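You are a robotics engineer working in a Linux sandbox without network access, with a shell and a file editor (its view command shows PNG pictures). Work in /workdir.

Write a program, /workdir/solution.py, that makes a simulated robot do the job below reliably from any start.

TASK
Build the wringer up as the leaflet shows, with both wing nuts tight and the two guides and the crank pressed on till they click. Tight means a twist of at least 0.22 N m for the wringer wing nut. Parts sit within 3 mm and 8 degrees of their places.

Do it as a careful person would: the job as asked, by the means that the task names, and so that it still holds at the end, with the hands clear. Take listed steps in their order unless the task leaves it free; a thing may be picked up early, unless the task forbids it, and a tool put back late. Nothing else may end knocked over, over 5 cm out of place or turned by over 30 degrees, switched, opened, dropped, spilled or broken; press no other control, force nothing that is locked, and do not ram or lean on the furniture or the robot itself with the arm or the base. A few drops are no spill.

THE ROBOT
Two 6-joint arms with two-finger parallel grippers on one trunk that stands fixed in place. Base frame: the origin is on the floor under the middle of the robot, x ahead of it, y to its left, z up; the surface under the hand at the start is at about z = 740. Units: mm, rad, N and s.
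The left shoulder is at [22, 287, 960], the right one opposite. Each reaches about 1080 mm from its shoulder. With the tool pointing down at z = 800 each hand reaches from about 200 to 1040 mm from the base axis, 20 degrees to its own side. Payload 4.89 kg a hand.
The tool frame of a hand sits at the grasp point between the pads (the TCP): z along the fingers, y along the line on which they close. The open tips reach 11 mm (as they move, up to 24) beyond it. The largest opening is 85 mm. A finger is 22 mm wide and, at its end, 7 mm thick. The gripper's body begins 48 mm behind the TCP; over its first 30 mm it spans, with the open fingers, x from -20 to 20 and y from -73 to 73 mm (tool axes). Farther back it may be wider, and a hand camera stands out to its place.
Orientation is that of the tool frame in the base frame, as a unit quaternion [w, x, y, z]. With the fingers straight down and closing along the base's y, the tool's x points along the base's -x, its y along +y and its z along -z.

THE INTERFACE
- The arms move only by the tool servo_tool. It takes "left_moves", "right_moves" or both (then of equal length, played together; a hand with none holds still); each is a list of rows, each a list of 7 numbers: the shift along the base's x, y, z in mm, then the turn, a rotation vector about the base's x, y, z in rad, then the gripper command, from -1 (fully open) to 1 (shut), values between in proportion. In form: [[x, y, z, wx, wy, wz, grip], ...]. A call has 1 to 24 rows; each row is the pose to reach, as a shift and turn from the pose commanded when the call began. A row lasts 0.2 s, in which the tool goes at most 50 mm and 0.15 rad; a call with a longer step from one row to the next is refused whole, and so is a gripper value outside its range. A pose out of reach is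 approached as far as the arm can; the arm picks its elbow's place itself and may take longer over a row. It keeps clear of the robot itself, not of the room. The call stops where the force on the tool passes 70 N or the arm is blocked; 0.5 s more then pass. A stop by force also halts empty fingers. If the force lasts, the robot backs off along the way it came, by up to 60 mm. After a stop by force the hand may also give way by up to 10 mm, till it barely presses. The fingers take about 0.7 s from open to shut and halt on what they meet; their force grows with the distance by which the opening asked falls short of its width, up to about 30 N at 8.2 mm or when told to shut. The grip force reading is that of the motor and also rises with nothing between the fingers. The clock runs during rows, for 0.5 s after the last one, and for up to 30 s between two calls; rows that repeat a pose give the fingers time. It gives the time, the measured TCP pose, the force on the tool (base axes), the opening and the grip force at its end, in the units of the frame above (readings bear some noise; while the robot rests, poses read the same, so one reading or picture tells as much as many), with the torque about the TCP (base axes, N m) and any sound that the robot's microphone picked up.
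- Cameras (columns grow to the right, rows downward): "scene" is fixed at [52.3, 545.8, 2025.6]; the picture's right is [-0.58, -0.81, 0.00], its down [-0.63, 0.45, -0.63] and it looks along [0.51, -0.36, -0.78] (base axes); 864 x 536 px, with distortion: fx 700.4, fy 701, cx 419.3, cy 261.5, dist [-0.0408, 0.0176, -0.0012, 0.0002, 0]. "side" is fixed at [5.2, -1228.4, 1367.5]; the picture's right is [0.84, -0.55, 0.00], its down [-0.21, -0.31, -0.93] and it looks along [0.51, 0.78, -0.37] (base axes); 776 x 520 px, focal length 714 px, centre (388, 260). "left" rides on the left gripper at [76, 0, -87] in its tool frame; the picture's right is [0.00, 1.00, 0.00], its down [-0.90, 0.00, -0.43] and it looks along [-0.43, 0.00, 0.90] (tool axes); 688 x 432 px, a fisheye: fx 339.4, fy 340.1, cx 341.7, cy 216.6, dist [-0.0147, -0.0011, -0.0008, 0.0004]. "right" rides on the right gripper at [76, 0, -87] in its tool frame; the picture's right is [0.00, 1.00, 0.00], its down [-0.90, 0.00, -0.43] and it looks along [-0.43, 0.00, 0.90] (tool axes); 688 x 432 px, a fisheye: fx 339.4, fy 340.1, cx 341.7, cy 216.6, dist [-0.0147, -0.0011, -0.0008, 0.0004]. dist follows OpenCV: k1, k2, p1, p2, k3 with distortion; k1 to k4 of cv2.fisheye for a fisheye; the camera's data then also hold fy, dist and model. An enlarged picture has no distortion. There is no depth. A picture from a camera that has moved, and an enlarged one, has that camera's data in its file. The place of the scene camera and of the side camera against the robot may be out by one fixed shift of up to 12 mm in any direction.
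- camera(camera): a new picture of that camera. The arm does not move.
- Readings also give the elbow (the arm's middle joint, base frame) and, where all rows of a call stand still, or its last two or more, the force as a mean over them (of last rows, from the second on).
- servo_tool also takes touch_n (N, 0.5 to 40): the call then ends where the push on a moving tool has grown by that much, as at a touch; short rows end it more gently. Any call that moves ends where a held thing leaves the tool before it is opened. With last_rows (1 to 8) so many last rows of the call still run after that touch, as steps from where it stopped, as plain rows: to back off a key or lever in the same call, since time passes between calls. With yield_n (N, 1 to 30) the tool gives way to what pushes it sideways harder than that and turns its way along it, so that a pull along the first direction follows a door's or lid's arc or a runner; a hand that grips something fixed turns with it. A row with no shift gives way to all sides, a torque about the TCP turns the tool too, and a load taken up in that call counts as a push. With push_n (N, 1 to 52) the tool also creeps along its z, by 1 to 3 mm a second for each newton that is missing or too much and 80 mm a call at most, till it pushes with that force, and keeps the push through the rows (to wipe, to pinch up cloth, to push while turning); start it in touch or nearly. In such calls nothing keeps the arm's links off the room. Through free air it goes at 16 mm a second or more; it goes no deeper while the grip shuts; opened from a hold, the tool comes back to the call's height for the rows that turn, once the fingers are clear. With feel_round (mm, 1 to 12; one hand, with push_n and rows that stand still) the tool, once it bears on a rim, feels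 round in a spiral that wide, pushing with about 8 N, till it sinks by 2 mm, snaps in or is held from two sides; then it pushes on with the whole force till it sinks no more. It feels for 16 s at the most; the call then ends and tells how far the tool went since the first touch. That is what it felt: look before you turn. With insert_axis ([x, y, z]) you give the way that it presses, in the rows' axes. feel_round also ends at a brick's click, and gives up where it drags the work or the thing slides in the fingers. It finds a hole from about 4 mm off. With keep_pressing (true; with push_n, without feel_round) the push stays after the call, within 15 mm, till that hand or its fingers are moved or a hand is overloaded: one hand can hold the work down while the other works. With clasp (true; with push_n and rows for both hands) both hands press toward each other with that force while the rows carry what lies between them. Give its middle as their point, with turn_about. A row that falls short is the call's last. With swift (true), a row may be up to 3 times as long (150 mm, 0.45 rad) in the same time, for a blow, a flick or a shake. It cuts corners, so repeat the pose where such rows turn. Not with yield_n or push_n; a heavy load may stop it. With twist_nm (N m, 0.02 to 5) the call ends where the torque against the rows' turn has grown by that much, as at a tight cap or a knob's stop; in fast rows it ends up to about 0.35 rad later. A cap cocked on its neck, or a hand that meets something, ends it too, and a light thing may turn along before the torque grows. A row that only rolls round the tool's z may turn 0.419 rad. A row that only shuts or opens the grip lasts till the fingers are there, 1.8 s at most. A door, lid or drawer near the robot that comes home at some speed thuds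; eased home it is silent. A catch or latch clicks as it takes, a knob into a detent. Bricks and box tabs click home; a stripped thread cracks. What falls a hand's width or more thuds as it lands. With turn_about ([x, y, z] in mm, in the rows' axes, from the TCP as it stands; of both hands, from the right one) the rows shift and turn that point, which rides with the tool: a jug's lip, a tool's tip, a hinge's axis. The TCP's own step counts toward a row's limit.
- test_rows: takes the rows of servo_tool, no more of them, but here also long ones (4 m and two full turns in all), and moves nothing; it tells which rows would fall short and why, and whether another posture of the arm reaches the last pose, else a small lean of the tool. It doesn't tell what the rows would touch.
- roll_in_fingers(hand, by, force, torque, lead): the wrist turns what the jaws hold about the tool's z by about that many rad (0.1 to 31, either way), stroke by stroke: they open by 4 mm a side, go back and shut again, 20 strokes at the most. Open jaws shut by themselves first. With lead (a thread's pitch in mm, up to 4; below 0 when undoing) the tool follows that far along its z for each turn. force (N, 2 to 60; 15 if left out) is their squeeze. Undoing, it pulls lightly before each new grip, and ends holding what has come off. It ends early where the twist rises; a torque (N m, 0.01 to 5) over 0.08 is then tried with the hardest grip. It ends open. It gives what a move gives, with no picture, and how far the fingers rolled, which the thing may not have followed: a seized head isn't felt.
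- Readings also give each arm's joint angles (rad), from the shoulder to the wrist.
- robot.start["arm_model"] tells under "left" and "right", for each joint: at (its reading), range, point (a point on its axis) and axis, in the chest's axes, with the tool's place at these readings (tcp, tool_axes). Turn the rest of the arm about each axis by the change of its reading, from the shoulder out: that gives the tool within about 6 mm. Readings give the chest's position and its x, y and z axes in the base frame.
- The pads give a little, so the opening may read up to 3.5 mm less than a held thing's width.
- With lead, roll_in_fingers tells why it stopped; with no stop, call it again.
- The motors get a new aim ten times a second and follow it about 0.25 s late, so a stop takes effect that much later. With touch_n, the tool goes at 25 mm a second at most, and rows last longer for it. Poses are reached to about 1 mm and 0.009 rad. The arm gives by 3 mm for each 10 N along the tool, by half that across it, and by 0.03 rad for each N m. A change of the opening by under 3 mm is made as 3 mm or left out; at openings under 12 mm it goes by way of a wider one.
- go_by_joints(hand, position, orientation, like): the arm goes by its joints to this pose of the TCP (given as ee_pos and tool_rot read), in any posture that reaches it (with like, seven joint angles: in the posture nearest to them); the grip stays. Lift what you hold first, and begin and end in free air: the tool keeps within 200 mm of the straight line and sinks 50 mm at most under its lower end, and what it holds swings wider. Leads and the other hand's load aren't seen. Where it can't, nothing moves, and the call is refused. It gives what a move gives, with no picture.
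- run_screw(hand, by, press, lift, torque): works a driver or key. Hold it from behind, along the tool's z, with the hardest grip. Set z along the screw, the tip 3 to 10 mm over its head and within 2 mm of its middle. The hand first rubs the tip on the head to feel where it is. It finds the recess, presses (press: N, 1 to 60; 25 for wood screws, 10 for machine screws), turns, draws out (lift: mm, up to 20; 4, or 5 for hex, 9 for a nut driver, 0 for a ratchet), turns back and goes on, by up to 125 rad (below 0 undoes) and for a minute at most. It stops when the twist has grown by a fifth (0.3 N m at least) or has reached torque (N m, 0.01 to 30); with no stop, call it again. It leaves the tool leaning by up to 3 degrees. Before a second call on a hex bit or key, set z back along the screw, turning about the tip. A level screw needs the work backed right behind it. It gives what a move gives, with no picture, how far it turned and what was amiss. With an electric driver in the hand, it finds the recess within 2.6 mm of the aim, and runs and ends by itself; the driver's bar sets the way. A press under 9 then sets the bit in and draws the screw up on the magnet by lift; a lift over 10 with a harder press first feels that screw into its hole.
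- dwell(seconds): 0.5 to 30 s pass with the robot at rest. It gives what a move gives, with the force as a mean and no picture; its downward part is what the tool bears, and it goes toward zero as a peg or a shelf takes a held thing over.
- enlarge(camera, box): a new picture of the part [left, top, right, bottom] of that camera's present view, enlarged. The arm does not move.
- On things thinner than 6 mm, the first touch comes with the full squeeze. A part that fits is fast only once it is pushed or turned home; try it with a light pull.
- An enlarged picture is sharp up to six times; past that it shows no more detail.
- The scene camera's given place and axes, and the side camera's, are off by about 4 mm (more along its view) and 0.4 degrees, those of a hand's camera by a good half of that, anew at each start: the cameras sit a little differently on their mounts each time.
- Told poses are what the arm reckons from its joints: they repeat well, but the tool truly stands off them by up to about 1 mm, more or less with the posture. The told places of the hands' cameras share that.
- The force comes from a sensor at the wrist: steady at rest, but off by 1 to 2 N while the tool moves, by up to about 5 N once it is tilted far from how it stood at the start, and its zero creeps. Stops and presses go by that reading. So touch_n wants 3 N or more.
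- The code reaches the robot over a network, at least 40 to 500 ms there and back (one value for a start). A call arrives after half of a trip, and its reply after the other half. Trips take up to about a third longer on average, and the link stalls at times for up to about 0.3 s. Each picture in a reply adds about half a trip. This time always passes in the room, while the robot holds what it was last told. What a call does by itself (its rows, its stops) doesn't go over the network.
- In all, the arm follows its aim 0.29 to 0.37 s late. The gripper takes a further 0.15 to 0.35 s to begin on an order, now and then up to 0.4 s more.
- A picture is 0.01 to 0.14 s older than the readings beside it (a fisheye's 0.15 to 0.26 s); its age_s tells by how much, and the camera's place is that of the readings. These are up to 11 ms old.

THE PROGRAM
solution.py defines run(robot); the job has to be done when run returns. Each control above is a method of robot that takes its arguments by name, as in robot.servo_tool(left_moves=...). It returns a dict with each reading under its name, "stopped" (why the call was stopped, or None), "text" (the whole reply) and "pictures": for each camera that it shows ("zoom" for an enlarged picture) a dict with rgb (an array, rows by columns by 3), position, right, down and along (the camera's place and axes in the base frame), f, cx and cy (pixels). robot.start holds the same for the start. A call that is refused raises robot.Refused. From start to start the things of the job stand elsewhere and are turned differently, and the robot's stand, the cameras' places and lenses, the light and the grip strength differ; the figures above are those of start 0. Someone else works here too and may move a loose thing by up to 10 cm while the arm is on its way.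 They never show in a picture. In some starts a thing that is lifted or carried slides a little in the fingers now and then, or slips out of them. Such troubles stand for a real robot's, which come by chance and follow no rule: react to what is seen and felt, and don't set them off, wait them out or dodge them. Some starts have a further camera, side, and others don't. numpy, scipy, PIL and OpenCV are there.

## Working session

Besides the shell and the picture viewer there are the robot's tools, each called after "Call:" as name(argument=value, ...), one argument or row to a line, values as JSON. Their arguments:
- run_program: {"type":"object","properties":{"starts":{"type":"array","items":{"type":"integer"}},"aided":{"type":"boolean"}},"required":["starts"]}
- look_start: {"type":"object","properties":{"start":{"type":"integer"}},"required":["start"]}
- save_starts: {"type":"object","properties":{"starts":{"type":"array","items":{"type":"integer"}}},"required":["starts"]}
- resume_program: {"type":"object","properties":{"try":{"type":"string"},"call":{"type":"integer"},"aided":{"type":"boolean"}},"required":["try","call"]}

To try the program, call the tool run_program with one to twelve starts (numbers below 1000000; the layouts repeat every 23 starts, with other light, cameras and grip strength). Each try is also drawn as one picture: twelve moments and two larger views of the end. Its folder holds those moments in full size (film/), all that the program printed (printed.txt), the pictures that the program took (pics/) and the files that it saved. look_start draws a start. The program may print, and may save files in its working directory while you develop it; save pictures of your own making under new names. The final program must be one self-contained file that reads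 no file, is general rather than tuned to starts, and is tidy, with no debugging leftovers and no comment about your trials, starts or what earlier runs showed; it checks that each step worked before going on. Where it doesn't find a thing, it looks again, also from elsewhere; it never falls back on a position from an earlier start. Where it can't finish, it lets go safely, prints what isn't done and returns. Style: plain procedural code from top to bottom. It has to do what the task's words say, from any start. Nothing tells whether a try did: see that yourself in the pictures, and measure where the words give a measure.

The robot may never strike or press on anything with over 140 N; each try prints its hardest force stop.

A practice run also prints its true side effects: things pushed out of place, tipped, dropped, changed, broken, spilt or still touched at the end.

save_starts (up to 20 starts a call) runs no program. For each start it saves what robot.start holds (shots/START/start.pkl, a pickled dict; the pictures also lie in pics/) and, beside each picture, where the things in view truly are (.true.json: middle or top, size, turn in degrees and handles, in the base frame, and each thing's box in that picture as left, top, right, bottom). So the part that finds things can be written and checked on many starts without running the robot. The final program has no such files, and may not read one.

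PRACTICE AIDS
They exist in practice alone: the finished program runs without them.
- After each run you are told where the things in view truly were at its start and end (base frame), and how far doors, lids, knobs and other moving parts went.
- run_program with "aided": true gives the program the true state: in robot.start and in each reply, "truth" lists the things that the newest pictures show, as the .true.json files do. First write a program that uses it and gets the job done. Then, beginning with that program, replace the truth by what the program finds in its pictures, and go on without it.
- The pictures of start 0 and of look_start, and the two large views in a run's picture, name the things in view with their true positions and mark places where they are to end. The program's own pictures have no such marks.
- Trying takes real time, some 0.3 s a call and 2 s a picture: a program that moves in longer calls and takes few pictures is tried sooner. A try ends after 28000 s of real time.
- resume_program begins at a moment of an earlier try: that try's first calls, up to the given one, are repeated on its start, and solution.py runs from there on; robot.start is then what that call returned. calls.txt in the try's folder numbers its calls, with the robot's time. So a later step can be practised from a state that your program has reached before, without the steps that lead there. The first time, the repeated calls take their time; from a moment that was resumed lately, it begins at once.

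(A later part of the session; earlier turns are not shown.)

```bash
cd /workdir; ls dev dev/src runs; wc -l dev/src/*; cat dev/src/01_head.py dev/src/02_shapes.py
```

```text
dev:
c1.py
c2.py
c3.py
c4.py
c5.py
cal.pkl
cal2.pkl
col.pkl
d2.py
dims.py
e1.py
e2.py
e3.py
e4.py
ed.py
f1.py
f2.py
f3.py
f4.py
fitdims.py
geo.py
harness.py
k1.py
lay.py
lib0.py
mk.py
mk.sh
p1.py
p2.py
src
tl.py
tri.py

dev/src:
01_head.py
02_shapes.py
03_reach.py
04_vision.py
05_moves.py
06_survey.py
07_plan.py
08_handle.py
09_fit.py
10_run.py

runs:
002_start0
003_start0
004_start0
005_start10
005_start11
005_start14
005_start17
005_start23
005_start8
006_start0
006_start10
007_start6
   61 dev/src/01_head.py
  170 dev/src/02_shapes.py
  112 dev/src/03_reach.py
  298 dev/src/04_vision.py
   85 dev/src/05_moves.py
  143 dev/src/06_survey.py
  179 dev/src/07_plan.py
   75 dev/src/08_handle.py
   49 dev/src/09_fit.py
   39 dev/src/10_run.py
 1211 total
"""Builds the hand wringer in the order of its leaflet.

The hand cameras find every part by matching its shape to the pictures. A part is picked up,
put down and taken anew until it lies well in a hand that reaches its place, and is then
fitted by sight and by touch. Lengths are in mm; a pose is a 4 x 4 matrix.
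"""
from functools import lru_cache
from itertools import product
from types import SimpleNamespace as Record

import cv2
import numpy as np
from numpy.linalg import inv, norm
from scipy.spatial import ConvexHull
from scipy.spatial.transform import Rotation


# ---------------------------------------------------------------- poses

def pose(axes, origin=(0, 0, 0)):
    T = np.eye(4)
    T[:3, :3], T[:3, 3] = axes, origin
    return T


def shift(x=0, y=0, z=0):
    return pose(np.eye(3), (x, y, z))


def turn(axis, degrees):
    i, j = {"x": (1, 2), "y": (2, 0), "z": (0, 1)}[axis]
    T = np.eye(4)
    T[i, i] = T[j, j] = np.cos(np.radians(degrees))
    T[j, i] = np.sin(np.radians(degrees))
    T[i, j] = -T[j, i]
    return T


def motion(v):
    """The pose for a shift v[:3] and a rotation vector v[3:]."""
    return pose(cv2.Rodrigues(np.array(v[3:6], float))[0], v[:3])


def nudged(T, v):
    """T shifted, and turned about its own origin, along the outer axes."""
    return pose(motion(v)[:3, :3] @ T[:3, :3], T[:3, 3] + v[:3])


def between(A, B):
    """The nudge that takes A to B."""
    return np.r_[B[:3, 3] - A[:3, 3], Rotation.from_matrix(B[:3, :3] @ A[:3, :3].T).as_rotvec()]


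def apply(T, points):
    return np.asarray(points, float) @ T[:3, :3].T + T[:3, 3]


def unit(v):
    return v / (norm(v, axis=-1, keepdims=True) + 1e-12)


# ---------------------------------------------------------------- shapes

TABLE, GREEN, WOOD, BROWN, BLACK, BRASS, STEEL, RED, CREAM, TIMBER, SHINY = range(11)
SIDES = (1, -1)

# The frame's axes: origin on the table between the uprights, x away from the feed board,
# y along the rollers and away from the crank.
BASE_TOP, SLOT_FLOOR, POST_TOP, STUD_TOP = 12, 80, 203, 225
UPRIGHT_Y, STUD_X = 119, 23
PIN_X, PIN_Y, PIN_FOOT, PIN_TOP = -56, 85, 98, 122.3
AXLE_Z, AXLE_END = 93, 160


def box(x0, x1, y0, y1, z0, z1, bevel=0):
    lo, hi = np.minimum([x0, y0, z0], [x1, y1, z1]), np.maximum([x0, y0, z0], [x1, y1, z1])
    signs = np.array(list(product(SIDES, repeat=3)))
    return np.vstack([(lo + hi) / 2 + signs * ((hi - lo) / 2 - bevel * (1 - e)) for e in np.eye(3)])


def lathe(profile, x=0, y=0):
    """A round body along z, from pairs of radius and height."""
    a = np.arange(28) * 2 * np.pi / 28
    return np.vstack([np.c_[x + r * np.cos(a), y + r * np.sin(a), z + 0 * a] for r, z in profile])


def shape(*bodies):
    """A shape of convex bodies (colour, corners), with points strewn along their edges."""
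    corners = np.vstack([points for _, points in bodies])
    lo, hi = corners.min(0), corners.max(0)
    spacing = np.clip(norm(hi - lo) / 70, 1, 3)
    planes, hulls, rows = [], [], []
    for k, (colour, points) in enumerate(bodies):
        hull = ConvexHull(points)
        planes.append(np.unique(hull.equations.round(5), axis=0))
        hulls.append(points[hull.vertices])
        for i, neighbours in enumerate(hull.neighbors):
            for j in neighbours[neighbours > i]:
                n1, n2 = hull.equations[[i, j], :3]
                if n1 @ n2 < 0.99999 and colour != SHINY:
                    a, b = points[np.intersect1d(hull.simplices[i], hull.simplices[j])]
                    count = max(1, int(norm(b - a) / spacing))
                    rows += [np.r_[a + (b - a) * (m + 0.5) / count, unit(b - a), n1, n2, colour, k]
                             for m in range(count)]
    rows = np.array(rows)
    for k, p in enumerate(planes):
        rows = rows[(rows[:, 13] == k) | ((rows[:, :3] @ p[:, :3].T + p[:, 3]).max(1) > 0.05)]
    grid = lo + (hi - lo) * np.array(list(product(np.linspace(0.05, 0.95, 10), repeat=3)))
    within = np.array([(grid @ p[:, :3].T + p[:, 3]).max(1) < -0.5 for p in planes])
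    sparse = rows[np.unique(rows[:, :3] // (3 * spacing), axis=0, return_index=True)[1], :3]
    return Record(planes=planes, hulls=hulls, colours=[colour for colour, _ in bodies],
                  bounds=[(hull.min(0), hull.max(0)) for hull in hulls], balls=np.c_[sparse, np.zeros(len(sparse))],
                  corners=np.vstack(hulls), middle=(lo + hi) / 2, radius=norm(hi - lo) / 2,
                  points=rows[:, :3], along=rows[:, 3:6], face1=rows[:, 6:9], face2=rows[:, 9:12],
                  colour=rows[:, 12].astype(int), inner=[grid[mask] for mask in within])


def frame_shape():
    bodies = [(GREEN, box(-74.8, 59.4, -144.5, 144.5, 0, BASE_TOP, 2.55))]
    for s in SIDES:
        y0, y1 = s * UPRIGHT_Y - 10.9, s * UPRIGHT_Y + 10.9
        foot = np.vstack([box(-47.7, 47.7, y0, y1, 11, 11), box(-31, 31, y0, y1, SLOT_FLOOR, SLOT_FLOOR)])
        bodies += [(GREEN, box(k * 15.15, k * 30.85, y0, y1, SLOT_FLOOR - 1, POST_TOP, 0.5)) for k in SIDES]
        bodies += [
            (GREEN, foot),
            (GREEN, lathe([(8, BASE_TOP), (8, PIN_FOOT)], PIN_X, s * PIN_Y)),
            (STEEL, lathe([(4, PIN_FOOT), (4, PIN_TOP - 1), (3, PIN_TOP)], PIN_X, s * PIN_Y)),
            (STEEL, lathe([(3, POST_TOP), (3, STUD_TOP - 1), (2, STUD_TOP)], -s * STUD_X, s * UPRIGHT_Y))]
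    return shape(*bodies)


def flanges(colour, height):
    return [(colour, box(k * 11.8, k * 15.68, s * 14.2, s * 21.33, 0, height)) for k in SIDES for s in SIDES]


def roller_shape(colour, end):
    return shape((colour, lathe([(19, -102), (20, -101), (20, 101), (19, 102)])),
                 (STEEL, lathe([(5, -133), (6, -132), (6, -102)])),
                 (STEEL, lathe([(6, 102), (6, end - 1), (5, end)])))


def wing(side):
    outline = [(7, 2.5), (11.6, 3.6), (16.8, 10.4), (16.8, 15.4), (13.8, 18.8), (10.6, 17.8), (6.5, 9.7)]
    return BRASS, np.array([[side * x, y, z] for x, z in outline for y in (-1.6, 1.6)])


def trough_corners():
    outline = [(89.8, 22.2), (89.1, 24.7), (87.3, 26.5), (84.8, 27.2)]
    return np.array([[k * x, s * y, z] for x, y in outline for k in SIDES for s in SIDES for z in (0, 23.8)])


SHAPES = {
    "frame": frame_shape(),
    "trough": shape((STEEL, trough_corners())),
    "axle block": shape((BROWN, box(-15.68, 15.68, -14.2, 14.2, 0, 7)), *flanges(BROWN, 57),
                        *[(BROWN, box(-15.68, 15.68, s * 7, s * 14.2, 7, 57)) for s in SIDES]),
    "cream roller": roller_shape(CREAM, AXLE_END),
    "red roller": roller_shape(RED, 133),
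    "pressure block": shape((WOOD, box(-15.68, 15.68, -14.2, 14.2, 0, 29.4)), *flanges(WOOD, 29.4),
                            (SHINY, lathe([(5, 29.4), (5, 39), (3.5, 41.1)]))),
    "spring": shape((BLACK, lathe([(8.35, 0.3), (9.35, 1.5), (9.35, 30), (8.35, 31.2)]))),
    "yoke": shape((GREEN, box(-107.2, 107.2, -14.4, 14.4, 0, 12, 0.5)),
                  *[(GREEN, box(s * 107.2, s * 130.9, -33.9, 33.9, 0, 12, 0.5)) for s in SIDES]),
    "wing nut": shape((BRASS, lathe([(7.8, 0), (7.3, 9.5)])), wing(1), wing(-1)),
    "feed board": shape((WOOD, box(-103, 103, -21, 21, 0, 12, 0.5))),
    "guide": shape((BLACK, lathe([(10.8, 0), (10.8, 13.1), (8.25, 20)])),
                   (BLACK, lathe([(8.25, 20), (8.05, 25)])),
                   (BLACK, lathe([(8.05, 25), (9.45, 30), (9.75, 31.8), (8.5, 32.8)]))),
    "crank": shape((GREEN, lathe([(11.85, 0), (11.85, 24), (10.4, 26)])),
                   (GREEN, box(0, 72.2, -6.85, 6.85, 17.45, 24.8)),
                   (BROWN, lathe([(5.5, 24.8), (8.8, 32), (12.2, 68.2), (8.4, 78.9), (6.4, 79.9)], 64.9))),
    "leaflet": shape((STEEL, apply(turn("y", 30), box(0, 3, -211, 211, 0, 301)))),
    "rack": shape((TIMBER, box(-61, 61, -139, 139, 0, 4)),
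                  *[(TIMBER, box(x - 6.6, x + 6.6, s * 107, s * 122, 4, 36)) for x in (-50.4, -23.6, 23.6, 50.4) for s in SIDES]),
    "pad": shape((BLACK, np.array([[s * x, y, z] for s in SIDES for y in (0.05, 6.7) for x, z in
                                   [(11, -38), (11, -5.3), (10.65, -3.5), (9.6, -1.95), (8.1, -0.9), (6.25, -0.55)]]))),
    "finger": shape((BLACK, np.vstack([box(-7.5, 7.5, 7, 11.5, -30, -4), box(-9, 9, 7, 15, -50, -38)])),
                    (BLACK, np.vstack([box(-20, 20, 1, 32, -55, -40), box(-20, 20, -12, 40, -75, -75)]))),
    "palm": shape((BLACK, box(-22, 22, -40, 40, -90, -62))),
}


def thing(kind, T):
    return Record(kind=kind, pose=T, fitted=False)


def middle(item):
    return apply(item.pose, SHAPES[item.kind].middle)


def tip(opening):
    """How far the finger tips reach beyond the TCP."""
    return np.sqrt(57.5 ** 2 - (opening / 2 - 5.7) ** 2) - 33


def finger_poses(opening):
    return [turn("z", a) @ shift(0, opening / 2, tip(opening)) for a in (0, 180)]


def rests(kind, *ways):
    """The ways in which a thing lies on the table: (pose, yaws that look different, how unlikely)."""
    form, found = SHAPES[kind], []
    for T, span, doubt in ways:
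        x, y, _ = apply(T, form.middle)
        T = shift(-x, -y, T[2, 3] - apply(T, form.corners)[:, 2].min()) @ T
        found.append((T, np.arange(-span / 2, span / 2, 4 if form.radius > 80 else 10), doubt))
    return found


UPRIGHT, ON_SIDE = np.eye(4), turn("x", 90)
RESTS = {kind: rests(kind, *ways) for kind, ways in {
    "frame": [(UPRIGHT, 96, 0)],
    "leaflet": [(UPRIGHT, 96, 0)],
    "rack": [(UPRIGHT, 180, 0)],
    "trough": [(UPRIGHT, 180, 0)],
    "axle block": [(UPRIGHT, 180, 0), (ON_SIDE, 360, 0.05), (turn("y", 90), 360, 0.05), (turn("x", 180), 180, 0.08)],
    "cream roller": [(ON_SIDE, 360, 0.01), (shift(z=6) @ ON_SIDE, 360, 0)],
    "red roller": [(ON_SIDE, 180, 0.01), (shift(z=6) @ ON_SIDE, 180, 0)],
    "pressure block": [(UPRIGHT, 180, 0), (ON_SIDE, 360, 0.05), (turn("y", 90), 360, 0.05)],
    "spring": [(UPRIGHT, 1, 0), (ON_SIDE, 180, 0.05)],
    "yoke": [(UPRIGHT, 180, 0)],
    "wing nut": [(UPRIGHT, 180, 0), (ON_SIDE, 360, 0), (turn("x", 121), 360, 0.05)],
    "feed board": [(UPRIGHT, 180, 0)],
    "guide": [(UPRIGHT, 1, 0), (turn("x", 93.5), 360, 0), (turn("x", 180), 1, 0.05)],
    "crank": [(turn("y", 1.7) @ turn("x", s * 85.7), 360, 0) for s in SIDES],
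}.items()}
ON_TABLE = (8, 8, 0.3, 0.004, 0.004, 0.2)

world = Record()
```

```bash
cd /workdir; cat dev/src/03_reach.py dev/src/04_vision.py
```

```text
# ---------------------------------------------------------------- reach and room

DOWN = turn("y", 180)
UPPER_ARM, FOREARM, WRIST_ASIDE, WRIST_AHEAD, TOOL_LENGTH = 425, 392, 134, 100, 242
STRETCH = 813
OVER_ALL = 262


def posture(arm, T):
    """Heading, the wrist's distance and height, and the tool's pitch, sway and roll, for one pose or many."""
    x, y, z, p = np.moveaxis(T[..., :3, :], (-1, -2), (0, 1))
    wx, wy, wz = ((p - TOOL_LENGTH * z).T - arm.base).T
    heading = np.arctan2(wy, wx) + arm.side * np.arcsin(WRIST_ASIDE / np.hypot(wx, wy).clip(WRIST_ASIDE))
    c, s = np.cos(heading), np.sin(heading)
    pitch = np.arctan2(c * z[0] + s * z[1], -z[2])
    sway = np.arcsin((c * z[1] - s * z[0]).clip(-1, 1))
    roll = np.arctan2(s * x[0] - c * x[1], c * y[1] - s * y[0])
    out, up = c * wx + s * wy - WRIST_AHEAD * np.cos(pitch), wz - WRIST_AHEAD * np.sin(pitch)
    return np.stack([np.degrees(heading), out, up, *np.degrees([pitch, sway, roll])], axis=-1)


def tool_at(arm, q):
    heading, out, up, pitch, sway, roll = q
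    return (shift(*arm.base) @ turn("z", heading) @ shift(out, -arm.side * WRIST_ASIDE, up) @ turn("y", -pitch)
            @ shift(WRIST_AHEAD) @ turn("x", sway) @ shift(z=-TOOL_LENGTH) @ turn("z", roll) @ DOWN)


def strain(arm, T):
    """How awkward tool poses are for the arm; infinite where it can't take them."""
    _, out, up, pitch, sway, roll = np.moveaxis(posture(arm, T), -1, 0)
    spare = STRETCH - np.hypot(out, up)
    possible = (spare > -0.01) & (out > 220) & (abs(pitch - 8) < 62) & (abs(sway) < 56) & (abs(roll) < 168)
    cost = (1 - spare / 15).clip(0) + ((abs(roll) - 150) / 20).clip(0) + (sway / 90) ** 2 + (roll / 400) ** 2
    return np.where(possible, cost, np.inf)


def rod(a, b, radius):
    """A row of balls (x, y, z, radius) from a to b."""
    count = int(norm(np.subtract(b, a)) / max(0.8 * radius, 4)) + 2
    return np.c_[np.linspace(a, b, count), np.full(count, radius)]


@lru_cache(maxsize=None)
def hand_balls(opening):
    w, end = opening / 2, tip(opening)
    swing = np.radians(33) - np.arcsin((w - 5.7) / 57.5)
    inner, outer = (w + 7.5, end - 44.5), (w + 25.5, end - 51)
    knuckle = (30.6 + 31.7 * np.cos(swing), -83.6 + 31.7 * np.sin(swing))
    links = [((10.5,), (w + 0.5, end - 0.5), (w + 7, end - 0.5), 0.5),
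             ((2.4, 7.3), (w + 3.75, end - 3.75), (w + 3.75, end - 36), 3.75),
             ((3,), (w + 5.5, end - 12), (w + 9, end - 36), 5),
             ((7.5,), inner, outer, 6.5), ((4.5, 13.5), inner, (13.2, -77.5), 6.5),
             ((7,), outer, knuckle, 7), ((6,), knuckle, (30.6, -83.6), 8),
             ((9,), (4, -73), (26, -77), 10), ((16,), (6, -94), (22, -94), 16)]
    quarter = np.vstack([rod((x, *a), (x, *b), radius) for xs, a, b, radius in links for x in xs])
    return np.vstack([quarter * (i, j, 1, 1) for i in SIDES for j in SIDES] + [
        rod((0, 0, -118), (0, 0, -TOOL_LENGTH - 22), 42), rod((78, 0, -102), (78, 0, -112), 20),
        rod((40, 0, -120), (70, 0, -120), 15), rod((-42, 0, -99), (-42, 0, -116), 20)])


def placed_balls(T, balls):
    return np.c_[apply(T, balls[:, :3]), balls[:, 3]]


def arm_balls(arm, T, opening, load=None):
    """Balls that fill the forearm, the wrist, the hand and its load."""
    heading, out, up, pitch, _, _ = posture(arm, T)
    span = np.hypot(out, up)
    rise = np.arctan2(up, out) + np.arccos(min(1, (span ** 2 + UPPER_ARM ** 2 - FOREARM ** 2) / (2 * span * UPPER_ARM)))
    bend = np.array([out, -arm.side * WRIST_ASIDE, up])
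    ahead = turn("y", -pitch)[:3, 0]
    links = np.vstack([rod((UPPER_ARM * np.cos(rise), 0, UPPER_ARM * np.sin(rise)), (out, -7 * arm.side, up), 43),
                       rod((out, 15 * arm.side, up), bend, 42), rod(bend - 22 * ahead, bend + WRIST_AHEAD * ahead, 42)])
    balls = [placed_balls(shift(*arm.base) @ turn("z", heading), links), placed_balls(T, hand_balls(round(opening)))]
    return np.vstack(balls + ([placed_balls(T @ load.grip, SHAPES[load.kind].balls)] if load else []))


def gaps(balls, things, enough=30):
    """The room between each ball and the nearest of the things."""
    room = np.full(len(balls), float(enough))
    for item in things:
        form = SHAPES[item.kind]
        near = np.flatnonzero(norm(balls[:, :3] - middle(item), axis=1) - balls[:, 3] < form.radius + enough)
        if len(near):
            points = (balls[near, :3] - item.pose[:3, 3]) @ item.pose[:3, :3]
            for planes, (lo, hi) in zip(form.planes, form.bounds):
                apart = np.maximum(norm(points - points.clip(lo, hi), axis=1), (points @ planes[:, :3].T + planes[:, 3]).max(1))
                room[near] = np.minimum(room[near], apart - balls[near, 3])
    return room


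def raised(arm, T, level, load=None):
    """T lifted till hand and load are that high over the table, and drawn in as far as reach and wall ask."""
    balls = arm_balls(arm, T, 20, load)
    q = posture(arm, T)
    q[2] += max(0, world.table_z + level - (balls[:, 2] - balls[:, 3]).min())
    q[1] -= max(0, (balls[:, 0] + balls[:, 3]).max() - world.table[1, 0])
    q[1] = min(q[1], np.sqrt(STRETCH ** 2 - q[2] ** 2))
    return tool_at(arm, q)


def way_up(arm, T, level, load=None):
    """Poses from T up to that level."""
    q, top = posture(arm, T), posture(arm, raised(arm, T, level, load))
    way = [np.r_[q[0], min(q[1], np.sqrt(STRETCH ** 2 - up ** 2)), up, q[3:]] for up in np.arange(q[2] + 20, top[2] - 5, 20)]
    return [T] + [tool_at(arm, step) for step in way + [top]]


def room_along(arm, way, opening, things, load=None):
    return gaps(np.vstack([arm_balls(arm, T, opening, load) for T in way]), things).min()


# ---------------------------------------------------------------- pictures

def camera_pose(shot):
    u, _, vt = np.linalg.svd(np.c_[shot["right"], shot["down"], shot["along"]])
    return pose(u @ vt, shot["position"])


def picture(arm, shot):
    """An enlarged picture with its pose, and its colours told against those of the table."""
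    told = camera_pose(shot)
    rgb = cv2.GaussianBlur(shot["rgb"][..., :3].astype(np.float32), (0, 0), 1.0)
    r, g, b = np.moveaxis(np.log(rgb + 12), 2, 0)
    tint = np.dstack([(r + g + b) / 3, r - g - 0.45 * (g - b), g - b])
    some = tint[::4, ::4][rgb[::4, ::4].max(2) < 250]
    if arm.table_tint is None:
        yellowish = some[(some[:, 0] > 4.3) & (abs(some[:, 1]) < 0.1) & (some[:, 2] > 0.08)]
        table = np.median(yellowish if len(yellowish) else some, axis=0)
        if len(yellowish) > 0.15 * len(some):
            arm.table_tint = table
    else:
        table = arm.table_tint
    for _ in range(2):
        alike = some[(abs(some - table) < (0.6, 0.045, 0.06)).all(1)]
        if len(alike) > 0.1 * len(some):
            table = np.median(alike, axis=0)
    return Record(told=told, eye=told @ arm.camera_error, f=shot["f"],
                  centre=np.array([shot["cx"], shot["cy"]]) - 0.4, size=np.array(rgb.shape[1::-1]),
                  tint=tint - table, lab=cv2.cvtColor(rgb / 255, cv2.COLOR_RGB2Lab),
                  tool=arm.tool, opening=arm.opening)


def likeness(tint, colour):
    """How well each pixel fits the colour, from 0 to 1."""
    def over(value, limit, width):
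        return np.clip((value - limit) / width + 0.5, 0, 1)

    light, red, yellow = np.moveaxis(tint, -1, 0)
    if colour == GREEN:
        return over(-red, 0.17, 0.2) * over(-yellow, -0.3, 0.1)
    if colour == WOOD:
        return over(yellow + 0.7 * red, 0.09, 0.07) * over(-yellow, -0.38, 0.1) * over(-abs(red - 0.05), -0.09, 0.05)
    if colour == BROWN:
        return over(red - 0.2 * yellow, 0.105, 0.07) * over(-red, -0.45, 0.1) * over(-light, 0.2, 0.2)
    if colour == SHINY:
        return np.full_like(light, 0.7)
    if colour == TIMBER:
        return np.minimum(1, likeness(tint, WOOD) + likeness(tint, BROWN))
    if colour == BRASS:
        return over(yellow + 0.2 * np.maximum(light, 0), 0.28, 0.2)
    if colour == RED:
        return over(red, 0.4, 0.25)
    plain = over(-abs(red), -0.095, 0.06)
    if colour == BLACK:
        grey = over(-yellow, 0.06, 0.06) * over(-light, 0.25, 0.25)
        return plain * np.maximum(grey, over(-light, 1.0, 0.3) * over(-yellow, -0.08, 0.06))
    if colour == STEEL:
        return plain * over(-yellow, 0.08, 0.08) * over(light, -1.1, 0.3)
    if colour == CREAM:
        return plain * over(0.25 * light - yellow, 0.05, 0.08)
    return plain * over(-abs(yellow), -0.09, 0.04) * over(light, -0.9, 0.2)


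def project(pic, points):
    """Pixels of points that are given in the camera's axes."""
    return points[..., :2] / np.maximum(points[..., 2:], 5) * pic.f + pic.centre


def pixels(pic, points):
    return project(pic, apply(inv(pic.eye), points))


def on_level(pic, uv, z):
    """Where the rays of these pixels meet the level z."""
    uv = np.atleast_2d(uv)
    rays = np.c_[(uv - pic.centre) / pic.f, np.ones(len(uv))] @ pic.eye[:3, :3].T
    return pic.eye[:3, 3] + rays * (z - pic.eye[2, 3]) / np.minimum(rays[:, 2:], -1e-3)


def hand_things(tool, opening):
    return [thing("palm", tool)] + [thing(kind, tool @ T) for T in finger_poses(opening) for kind in ("pad", "finger")]


def polygons(pic, item):
    """The bodies of a thing as the picture shows them: (colour, polygon), the farthest first."""
    form, T = SHAPES[item.kind], inv(pic.eye) @ item.pose
    bodies = sorted(zip(form.colours, (apply(T, hull) for hull in form.hulls)), key=lambda b: -norm(b[1].mean(0)))
    return [(colour, cv2.convexHull(project(pic, points).astype(np.float32))[:, 0])
            for colour, points in bodies if points[:, 2].max() > 5]


def fill(image, polygon, value):
    cv2.fillConvexPoly(image, np.round(polygon * 16).astype(np.int32), int(value), cv2.LINE_8, 4)


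def covered(pic, items, grow=0):
    """The mask of the pixels that these things cover."""
    mask = np.zeros(pic.size[::-1], np.uint8)
    for item in items:
        for _, polygon in polygons(pic, item):
            fill(mask, polygon, 1)
    return cv2.dilate(mask, np.ones((2 * grow + 1,) * 2)) > 0


def hidden(points, eye, form):
    """Which of the points the shape hides from the eye, all in the shape's axes."""
    rays = unit(eye - points)
    out = np.zeros(len(points), bool)
    near = np.flatnonzero(norm(np.cross(form.middle - points, rays), axis=1) < form.radius)
    for planes in form.planes if len(near) else ():
        slope = rays[near] @ planes[:, :3].T + 1e-9
        t = -(points[near] @ planes[:, :3].T + planes[:, 3] + 0.05) / slope
        leave = np.minimum(np.where(slope > 0, t, 1e9).min(1), norm(eye - points[near], axis=1))
        out[near] |= leave > np.where(slope < 0, t, 0).max(1).clip(0)
    return out


def in_view(pic, points, things):
    """Which of the points lie in the picture with none of the things before them."""
    seen = apply(inv(pic.eye), points)
    uv = project(pic, seen)
    free = (uv > 4).all(1) & (uv < pic.size - 5).all(1) & (seen[:, 2] > 20)
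    for item in things:
        M = inv(item.pose)
        free[free] = ~hidden(apply(M, points[free]), apply(M, pic.eye[:3, 3]), SHAPES[item.kind])
    return free


def outline(pic, kind, T, others):
    """The visible outline of a shape at T in the camera's axes: points, pixels, outward normals, colours."""
    form = SHAPES[kind]
    sight = inv(T)[:3, 3] - form.points
    i = np.flatnonzero((sight * form.face1).sum(1) * (sight * form.face2).sum(1) < 0)
    i = i[in_view(pic, apply(pic.eye @ T, form.points[i]), [thing(kind, pic.eye @ T)] + others)]
    points = form.points[i]
    uv = project(pic, apply(T, points))
    normal = unit(project(pic, apply(T, points + 0.1 * form.along[i])) - uv)[:, ::-1] * (1, -1)
    outward = project(pic, apply(T, points + 0.1 * (form.face1[i] + form.face2[i]))) - uv
    return points, uv, normal * np.sign((normal * outward).sum(1))[:, None], form.colour[i]


def find_edges(pic, uv, normal, colours, reach):
    """How far along each normal the body's colour ends, and how clear that edge is."""
    gap = int(np.clip(reach.mean(), 5, 8))
    steps = np.arange(-np.ceil(reach.max()) - gap / 2, np.ceil(reach.max()) + gap / 2 + 0.1, 0.5)
    tint = lab = 0
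    for aside in (-1.5, 0, 1.5):
        at = (uv + aside * normal[:, ::-1] * (1, -1))[:, None] + steps[:, None] * normal[:, None]
        at = at.astype(np.float32)
        tint = tint + cv2.remap(pic.tint, at, None, cv2.INTER_LINEAR, borderMode=cv2.BORDER_REPLICATE) / 3
        lab = lab + cv2.remap(pic.lab, at, None, cv2.INTER_LINEAR, borderMode=cv2.BORDER_REPLICATE) / 3
    like = np.zeros(tint.shape[:2])
    for colour in set(colours):
        like[colours == colour] = likeness(tint[colours == colour], colour)
    slope = norm((lab[:, gap + 2:2 - gap] - lab[:, gap - 2:-gap - 2]) * (0.5, 1, 1), axis=2)
    merit = np.sqrt(slope) * (like[:, :-2 * gap] - like[:, 2 * gap:]).clip(0)
    steps = steps[gap:-gap]
    peak = (slope >= np.roll(slope, 1, 1)) & (slope > np.roll(slope, -1, 1))
    peak[:, [0, -1]] = False
    best = (merit * peak * np.exp(-(steps / reach[:, None]) ** 2)).argmax(1).clip(1, len(steps) - 2)
    row = np.arange(len(uv))
    a, b, c = (slope[row, best + k] for k in (-1, 0, 1))
    offset = steps[best] + 0.25 * ((a - c) / (a + c - 2 * b - 1e-6)).clip(-1, 1)
    return offset, ((merit * peak)[row, best] / 0.7 - 0.2).clip(0, 1)


def adjust(sightings, spread, reaches, start=None):
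    """Fits unknowns of the given spread so that outlines fall on the pictures' edges.

    A sighting is (picture, kind, function from the unknowns to the pose in the camera's axes,
    things that may hide it). Gives the unknowns and the share of the outlines that agrees.
    """
    spread = np.array(spread, float)
    x = np.zeros(len(spread)) if start is None else start.copy()
    agree = [0]
    for reach in reaches:
        normal_matrix, pull, agree = np.eye(len(x)), -x / spread, []
        for pic, kind, placed, others in sightings:
            T = placed(x)
            points, uv, normal, colours = outline(pic, kind, T, others)
            if len(points) < 5:
                continue
            scale = pic.f / apply(T, points)[:, 2]
            span = np.minimum(reach * scale + 2, 60)
            offset, weight = find_edges(pic, uv, normal, colours, span)
            agree += list((weight > 0.2) & (abs(offset) < 1 + 0.5 * scale))
            weight = weight / (1 + (offset / (0.5 * span)) ** 2) / (1.5 + 0.3 * scale)
            J = np.array([((project(pic, apply(placed(x + 1e-3 * step), points)) - uv) * normal).sum(1) * 1e3
                          for step in np.diag(spread)]) * weight
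            normal_matrix += J @ J.T
            pull = pull + J @ (offset * weight)
        x += spread * np.linalg.solve(normal_matrix, pull)
    return x, sum(agree) / max(len(agree), 20)


def refine(pics, item, others, spread, reaches=(4, 3, 2, 1.2, 0.7, 0.5), axes=np.eye(4)):
    """The pose near the thing's that fits the pictures best. The spread is along the given axes."""
    about = pose(axes[:3, :3], middle(item))
    rest = inv(about) @ item.pose
    sightings = [(pic, item.kind, lambda x, M=inv(pic.eye) @ about: M @ motion(x) @ rest,
                  others + hand_things(pic.tool, pic.opening)) for pic in pics]
    x, agree = adjust(sightings, spread, reaches)
    return about @ motion(x) @ rest, agree


def blind_mask(pic, others):
    return covered(pic, others + hand_things(pic.tool, pic.opening), 2)


def colour_match(pic, item, others):
    """The share of the thing that is in plain view, and the share of that which has its colours."""
    form, likes = SHAPES[item.kind], []
    for colour, points in zip(form.colours, form.inner):
        points = apply(item.pose, points)
        u, v = pixels(pic, points[in_view(pic, points, others + hand_things(pic.tool, pic.opening))]).astype(int).T
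        likes += list(likeness(pic.tint[v, u], colour))
    return len(likes) / sum(map(len, form.inner)), sum(likes) / max(len(likes), 1)


def match_poses(pic, kind, guesses, reach, blind):
    """Slides each guess over the picture by up to reach mm. Gives (score, pose), the best first."""
    form = SHAPES[kind]
    centre = apply(guesses[0], form.middle)
    cell = np.clip(form.radius / 24, 1, max(2.5, form.radius / 60))
    zoom = min(1, apply(inv(pic.eye), centre)[2] / pic.f / cell)
    slack = int(reach / cell) + 2
    drawn = [[(c, (p + 0.5) * zoom - 0.5) for c, p in polygons(pic, thing(kind, T))] for T in guesses]
    every = np.vstack([p for bodies in drawn for _, p in bodies]).clip(-pic.size * zoom, 2 * pic.size * zoom)
    low = np.floor(every.min(0)) - 5
    size = (every.max(0) + 6 - low).astype(int)
    crop = np.c_[np.eye(2), slack - low]

    def shrunk(image):
        small = cv2.resize(image.astype(np.float32), None, fx=zoom, fy=zoom, interpolation=cv2.INTER_AREA)
        return cv2.warpAffine(small, crop, tuple(size + 2 * slack), flags=cv2.INTER_NEAREST)

    free = shrunk(~blind)
    like = {colour: shrunk(likeness(pic.tint, colour) * ~blind) for colour in set(form.colours)}
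    found = []
    for T, bodies in zip(guesses, drawn):
        labels = np.zeros(size[::-1], np.uint8)
        for colour, polygon in bodies:
            fill(labels, polygon - low, colour)
        inside = (labels > 0).astype(np.float32)
        score = -0.7 * cv2.matchTemplate(free, inside, cv2.TM_CCORR)
        for colour in like:
            body = (labels == colour).astype(np.float32)
            rim = cv2.dilate(body, np.ones((7, 7))) * (1 - inside)
            score += cv2.matchTemplate(like[colour], 1.7 * body - 0.7 * rim, cv2.TM_CCORR)
        _, top, _, at = cv2.minMaxLoc(score)
        old = apply(T, form.middle)
        new = on_level(pic, pixels(pic, old) + (np.array(at) - slack) / zoom, old[2])[0]
        found.append((top / max(inside.sum(), 1), shift(*(new - old)) @ T))
    return sorted(found, key=lambda entry: -entry[0])


def recognise(pic, kinds, uv, reach, others):
    """The thing of one of these kinds that rests on the table near the pixel, with its score."""
    blind = blind_mask(pic, [other for other in others if other.kind != "rack"])
    best = (0, None)
    for kind in kinds:
        form, found = SHAPES[kind], []
        for rest, yaws, doubt in RESTS[kind]:
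            height = world.table_z + apply(rest, form.middle)[2]
            x, y, _ = on_level(pic, uv, height)[0]
            guesses = [shift(x, y, world.table_z) @ turn("z", yaw) @ rest for yaw in yaws]
            found += [(score - doubt, doubt, T) for score, T in match_poses(pic, kind, guesses, reach, blind)[:3]]
        found.sort(key=lambda entry: -entry[0])
        for score, doubt, T in found[:5]:
            if score > max(0.15, found[0][0] - 0.2):
                T = match_poses(pic, kind, [T], reach / 2, blind)[0][1]
                wide = max(3, form.radius / 12)
                T, agree = refine([pic], thing(kind, T), others, ON_TABLE, (wide, wide, wide / 2, 1.5, 1, 0.6))
                share, match = colour_match(pic, thing(kind, T), others)
                score = (agree + match) / 2 * min(1, share / 0.7) - doubt
                if score > best[0]:
                    best = (score, thing(kind, T))
    return best


def patches(pic, colour, known, least):
    """Middles and half sizes (pixels) of the patches of a colour on the table that no known thing explains."""
    rows, columns = np.indices(known[::4, ::4].shape) * 4
    under = on_level(pic, np.c_[columns.ravel(), rows.ravel()], world.table_z)[:, :2]
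    inside = ((under > world.table[0]) & (under < world.table[1])).all(1).reshape(rows.shape)
    table = cv2.resize(inside.astype(np.uint8), tuple(pic.size), interpolation=cv2.INTER_NEAREST)
    mask = table & (likeness(pic.tint, colour) > 0.5) & ~known
    mask = cv2.morphologyEx(cv2.morphologyEx(mask, cv2.MORPH_OPEN, np.ones((3, 3))), cv2.MORPH_CLOSE, np.ones((5, 5)))
    found = []
    for left, top, width, height, area in cv2.connectedComponentsWithStats(mask)[2][1:]:
        uv = np.array([left + width / 2, top + height / 2])
        scale = pic.f / apply(inv(pic.eye), on_level(pic, uv, world.table_z))[0, 2]
        if area / scale ** 2 > least:
            found.append((area / scale ** 2, uv, max(width, height) / 2 / scale))
    return sorted(found, key=lambda entry: -entry[0])
```

```bash
cd /workdir; cat dev/src/05_moves.py dev/src/06_survey.py
```

```text
# ---------------------------------------------------------------- moves

class Setback(Exception):
    """A step did not work out; the part has to be looked for and tried anew."""


def note(reply):
    """Takes over the readings of a reply."""
    for arm in world.arms:
        if arm.name + "_ee_pos" in reply:
            w, x, y, z = reply[arm.name + "_tool_rot"]
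            arm.tool = pose(Rotation.from_quat([x, y, z, w]).as_matrix(), reply[arm.name + "_ee_pos"])
            arm.opening = reply[arm.name + "_opening"]
            arm.force = np.array(reply[arm.name + "_ft_force"])
            arm.torque = np.array(reply[arm.name + "_ft_torque"])
    return reply


def play(arm, nudges, **options):
    rows = [[*map(float, nudge), arm.jaws] for nudge in nudges]
    return note(world.robot.servo_tool(**{arm.name + "_moves": rows}, **options))


def follow(arm, way, pace=1.0, **options):
    """Moves the tool through these poses till something stops it. Gives the last reply."""
    steps = [arm.tool]
    for T in way:
        last, gap = steps[-1], between(steps[-1], T)
        count = int(max(norm(gap[:3]) / 48, norm(gap[3:]) / 0.145) / pace) + 1
        steps += [nudged(last, gap * (k + 1) / count) for k in range(count)]
    for k in range(0, len(steps) - 1, 20):
        reply = play(arm, [between(steps[k], T) for T in steps[k + 1:k + 21]], **options)
        if reply["stopped"]:
            break
    return reply


def settle(arm, goal, within=0.25, lever=30):
    """Corrects the tool's pose till points that far from the TCP are within so much of their places."""
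    for _ in range(6):
        error = between(arm.tool, goal)
        if norm(error[:3] * (1, 1, 0.4)) < within and norm(error[3:]) * lever < within:
            break
        follow(arm, [goal])


def set_jaws(arm, opening):
    arm.jaws = float(np.clip(1 - opening / 42.5, -1, 1))
    return play(arm, [np.zeros(6)])


def route(arm, goal):
    """The lowest way to the goal that keeps clear of all that is known."""
    for level in (20, 70, 150, OVER_ALL) if world.surveyed else (OVER_ALL,):
        rise, fall = (way_up(arm, T, level, arm.load) for T in (arm.tool, goal))
        a, b = posture(arm, rise[-1]), posture(arm, fall[-1])
        count = int(norm((b - a) / (2.5, 40, 40, 7, 7, 7))) + 2
        across = [raised(arm, tool_at(arm, q), level, arm.load) for q in np.linspace(a, b, count)]
        if room_along(arm, across, arm.opening if arm.load else 70, world.things, arm.load) > 25:
            break
    return rise[1:-1] + across + fall[-2::-1]


def travel(arm, goal, opening=None):
    """Goes to the goal through free air, with the other arm out of the way, and sets the jaws up there."""
    for other in world.arms:
        if other is not arm:
            park(other)
    arm.parked = False
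    way = route(arm, goal)
    if opening:
        top = int(np.argmax([T[2, 3] for T in way])) + 1
        follow(arm, way[:top])
        set_jaws(arm, opening)
        way = way[top - 1:]
    if stopped := follow(arm, way, 0.7 if arm.load else 1)["stopped"]:
        raise Setback(stopped)


def park(arm):
    if not arm.parked:
        follow(arm, route(arm, tool_at(arm, (arm.side * 45, 350, 420, 0, 0, 0))))
        arm.parked = True


# ---------------------------------------------------------------- finding things

COUNTS = {"trough": 1, "axle block": 2, "cream roller": 1, "red roller": 1, "pressure block": 2, "spring": 2,
          "yoke": 1, "wing nut": 2, "feed board": 1, "guide": 2, "crank": 1, "rack": 1}

# A colour, what a patch of it may be, and the least and the largest area of such a patch.
CLUES = [(RED, ["red roller"], 1500, 2e4), (CREAM, ["cream roller", "trough"], 1500, 3e4),
         (TIMBER, ["rack"], 1500, 4e4), (GREEN, ["yoke"], 1500, 2e4), (GREEN, ["crank"], 300, 4000),
         (WOOD, ["feed board"], 1500, 2e4), (WOOD, ["pressure block"], 300, 5000), (BROWN, ["axle block"], 400, 7000),
         (BRASS, ["wing nut"], 60, 1200), (BLACK, ["spring", "guide"], 120, 2000), (STEEL, ["trough"], 1500, 3e4)]


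def snap(arm, item=None, margin=12):
    """A picture from the hand's camera: a wide one, or one enlarged round a thing."""
    centre, half = np.array([arm.lens.size[0] / 2, 0]), 0.45 * arm.lens.size[1]
    if item:
        points = apply(item.pose, SHAPES[item.kind].corners)[:, None] + margin * np.vstack([np.eye(3), -np.eye(3)])
        seen = apply(inv(arm.tool @ arm.mount), points.reshape(-1, 3))
        angle = np.arctan2(norm(seen[:, :2], axis=1), seen[:, 2])
        uv = (arm.lens.centre + arm.lens.f * angle[:, None] * unit(seen[:, :2])).clip(0, arm.lens.size)
        centre, half = (uv.min(0) + uv.max(0)) / 2, np.clip(np.ptp(uv, axis=0).max() / 2, 50, arm.lens.size[1] / 2)
    centre = centre.clip(half, arm.lens.size - half)
    reply = note(world.robot.enlarge(camera=arm.name, box=[int(v) for v in (*(centre - half), *(centre + half))]))
    return picture(arm, reply["pictures"]["zoom"])


def besides(item):
    return [other for other in world.things if other is not item]


def loose(kind=None):
    return [item for item in world.things if item.kind in HOLDS and not item.fitted and kind in (None, item.kind)]


def missing():
    return [kind for kind, count in COUNTS.items() if sum(item.kind == kind for item in world.things) < count]


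def lookouts():
    """Arms with poses from which their cameras see the whole depth of the table."""
    return [(arm, raised(arm, shift(635, arm.side * y, world.table_z + 560) @ turn("y", -12) @ DOWN, 0))
            for arm in world.arms for y in (140, 480, 820)]


def frame_views(arm):
    """Poses from which the hand's camera sees the frame from different sides."""
    aim = apply(world.frame.pose, (0, 0, 90))
    heading = np.degrees(np.arctan2(*(aim - arm.base)[1::-1]))
    return [raised(arm, shift(*aim) @ turn("z", heading) @ turn("y", -pitch) @ turn("x", sway) @ turn("z", roll)
                   @ DOWN @ shift(25, 0, -285), OVER_ALL)
            for pitch, sway, roll in ((50, 0, -135), (15, -25, -80), (0, 0, 0), (15, 25, 80), (50, 0, 135))]


def find_table(views):
    """The corners of the table top."""
    grid = np.dstack([*np.mgrid[300:1500:5, -1400:1400:5], np.full((240, 560), world.table_z)])
    plain = np.zeros(grid.shape[:2], np.uint8)
    for pic in views:
        like = likeness(pic.tint, TABLE).astype(np.float32) * ~blind_mask(pic, [])
        plain |= cv2.remap(like, pixels(pic, grid).astype(np.float32), None, cv2.INTER_LINEAR) > 0.5
    _, labels, stats, _ = cv2.connectedComponentsWithStats(cv2.morphologyEx(plain, cv2.MORPH_OPEN, np.ones((7, 7))))
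    top = grid[(labels > 0) & (stats[labels, cv2.CC_STAT_AREA] > 1000)][:, :2]
    return np.percentile(top, (0.2, 99.8), axis=0)


def find_large(kind, colour, views):
    """The best match for a large thing in the wide views."""
    found = [recognise(pic, [kind], uv, SHAPES[kind].radius, world.things)
             for pic in views for _, uv, _ in patches(pic, colour, blind_mask(pic, world.things), 12000)[:2]]
    score, item = max(found, key=lambda entry: entry[0], default=(0, None))
    return item if score > 0.4 else None


def calibrate(frame, views, finger_views):
    """How a hand camera truly sits, and the frame's pose, from views of the frame and of the fingers."""
    sightings = [(pic, "frame", lambda x, pic=pic, k=12 + 6 * k:
                  inv(pic.told @ motion(x[:6] + x[k:k + 6])) @ frame.pose @ motion(x[6:12]),
                  hand_things(pic.tool, pic.opening)) for k, pic in enumerate(views)]
    sightings += [(pic, "pad", lambda x, pic=pic, T=T: inv(pic.told @ motion(x[:6])) @ pic.tool @ T,
                   [thing("finger", pic.tool @ T)]) for pic in finger_views for T in finger_poses(pic.opening)]
    spread = [2] * 3 + [0.004] * 3 + [10, 10, 1, 0.001, 0.001, 0.05] + ([0.3] * 3 + [0.0005] * 3) * len(views)
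    x, agree = adjust(sightings, spread, (8, 5, 4, 3, 2, 1, 0.6, 0.4))
    return motion(x[:6]), frame.pose @ motion(x[6:12]), agree


def look_around(arm):
    """Forgets loose things that are gone from the camera's view, and adds missing ones that are in it."""
    pic = snap(arm)
    for item in loose():
        share, match = colour_match(pic, item, besides(item))
        if share > 0.6 and match < 0.4:
            world.things = besides(item)
    for colour, kinds, least, most in CLUES:
        for area, uv, half in patches(pic, colour, blind_mask(pic, world.things), least):
            if area > most or not set(kinds) & set(missing()) or covered(pic, loose())[int(uv[1]), int(uv[0])]:
                continue
            spot, radius = on_level(pic, uv, world.table_z + 12)[0], SHAPES[kinds[0]].radius
            close = snap(arm, thing("wing nut", shift(*spot)), 1.4 * radius)
            score, item = recognise(close, kinds, pixels(close, spot), max(15, 0.7 * radius), world.things)
            if score > 0.57 and item.kind in missing():
                world.things.append(item)


def search(near):
    """Looks for what is missing, first from near the given point and then from elsewhere."""
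    views = [(arm, T) for arm, T in lookouts() if world.table[0, 1] - 100 < T[1, 3] < world.table[1, 1] + 100]
    views.sort(key=lambda view: abs(view[1][1, 3] - near[1]))
    for arm, T in views + [(arm, T) for arm in world.arms for T in frame_views(arm)]:
        travel(arm, T, 85)
        look_around(arm)
        if set(missing()) <= {"rack"}:
            break


def survey():
    """Finds the table, the frame, the leaflet and the parts, and how the hand cameras truly sit."""
    views = []
    for arm, T in lookouts():
        travel(arm, T)
        views.append(snap(arm))
    world.table = find_table(views)
    world.frame = find_large("frame", GREEN, views)
    if not world.frame:
        raise Setback("the frame is not in sight")
    world.things.append(world.frame)
    world.things += filter(None, [find_large("leaflet", STEEL, views)])
    for arm in world.arms[::-1]:
        views, finger_views = [], []
        for T in frame_views(arm):
            travel(arm, T)
            views.append(snap(arm, world.frame))
        for opening in (25, 55, 85):
            set_jaws(arm, opening)
            finger_views.append(snap(arm, thing("pad", arm.tool @ shift(z=20)), opening / 2 + 8))
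        arm.camera_error, arm.frame, agree = calibrate(world.frame, views, finger_views)
        if agree < 0.4:
            raise Setback("the frame is not clearly seen")
        world.frame.pose = arm.frame
    world.frame.pose = nudged(world.arms[0].frame, between(world.arms[0].frame, world.arms[1].frame) / 2)
    search(apply(world.frame.pose, (0, 400, 0)))
    world.surveyed = True
```

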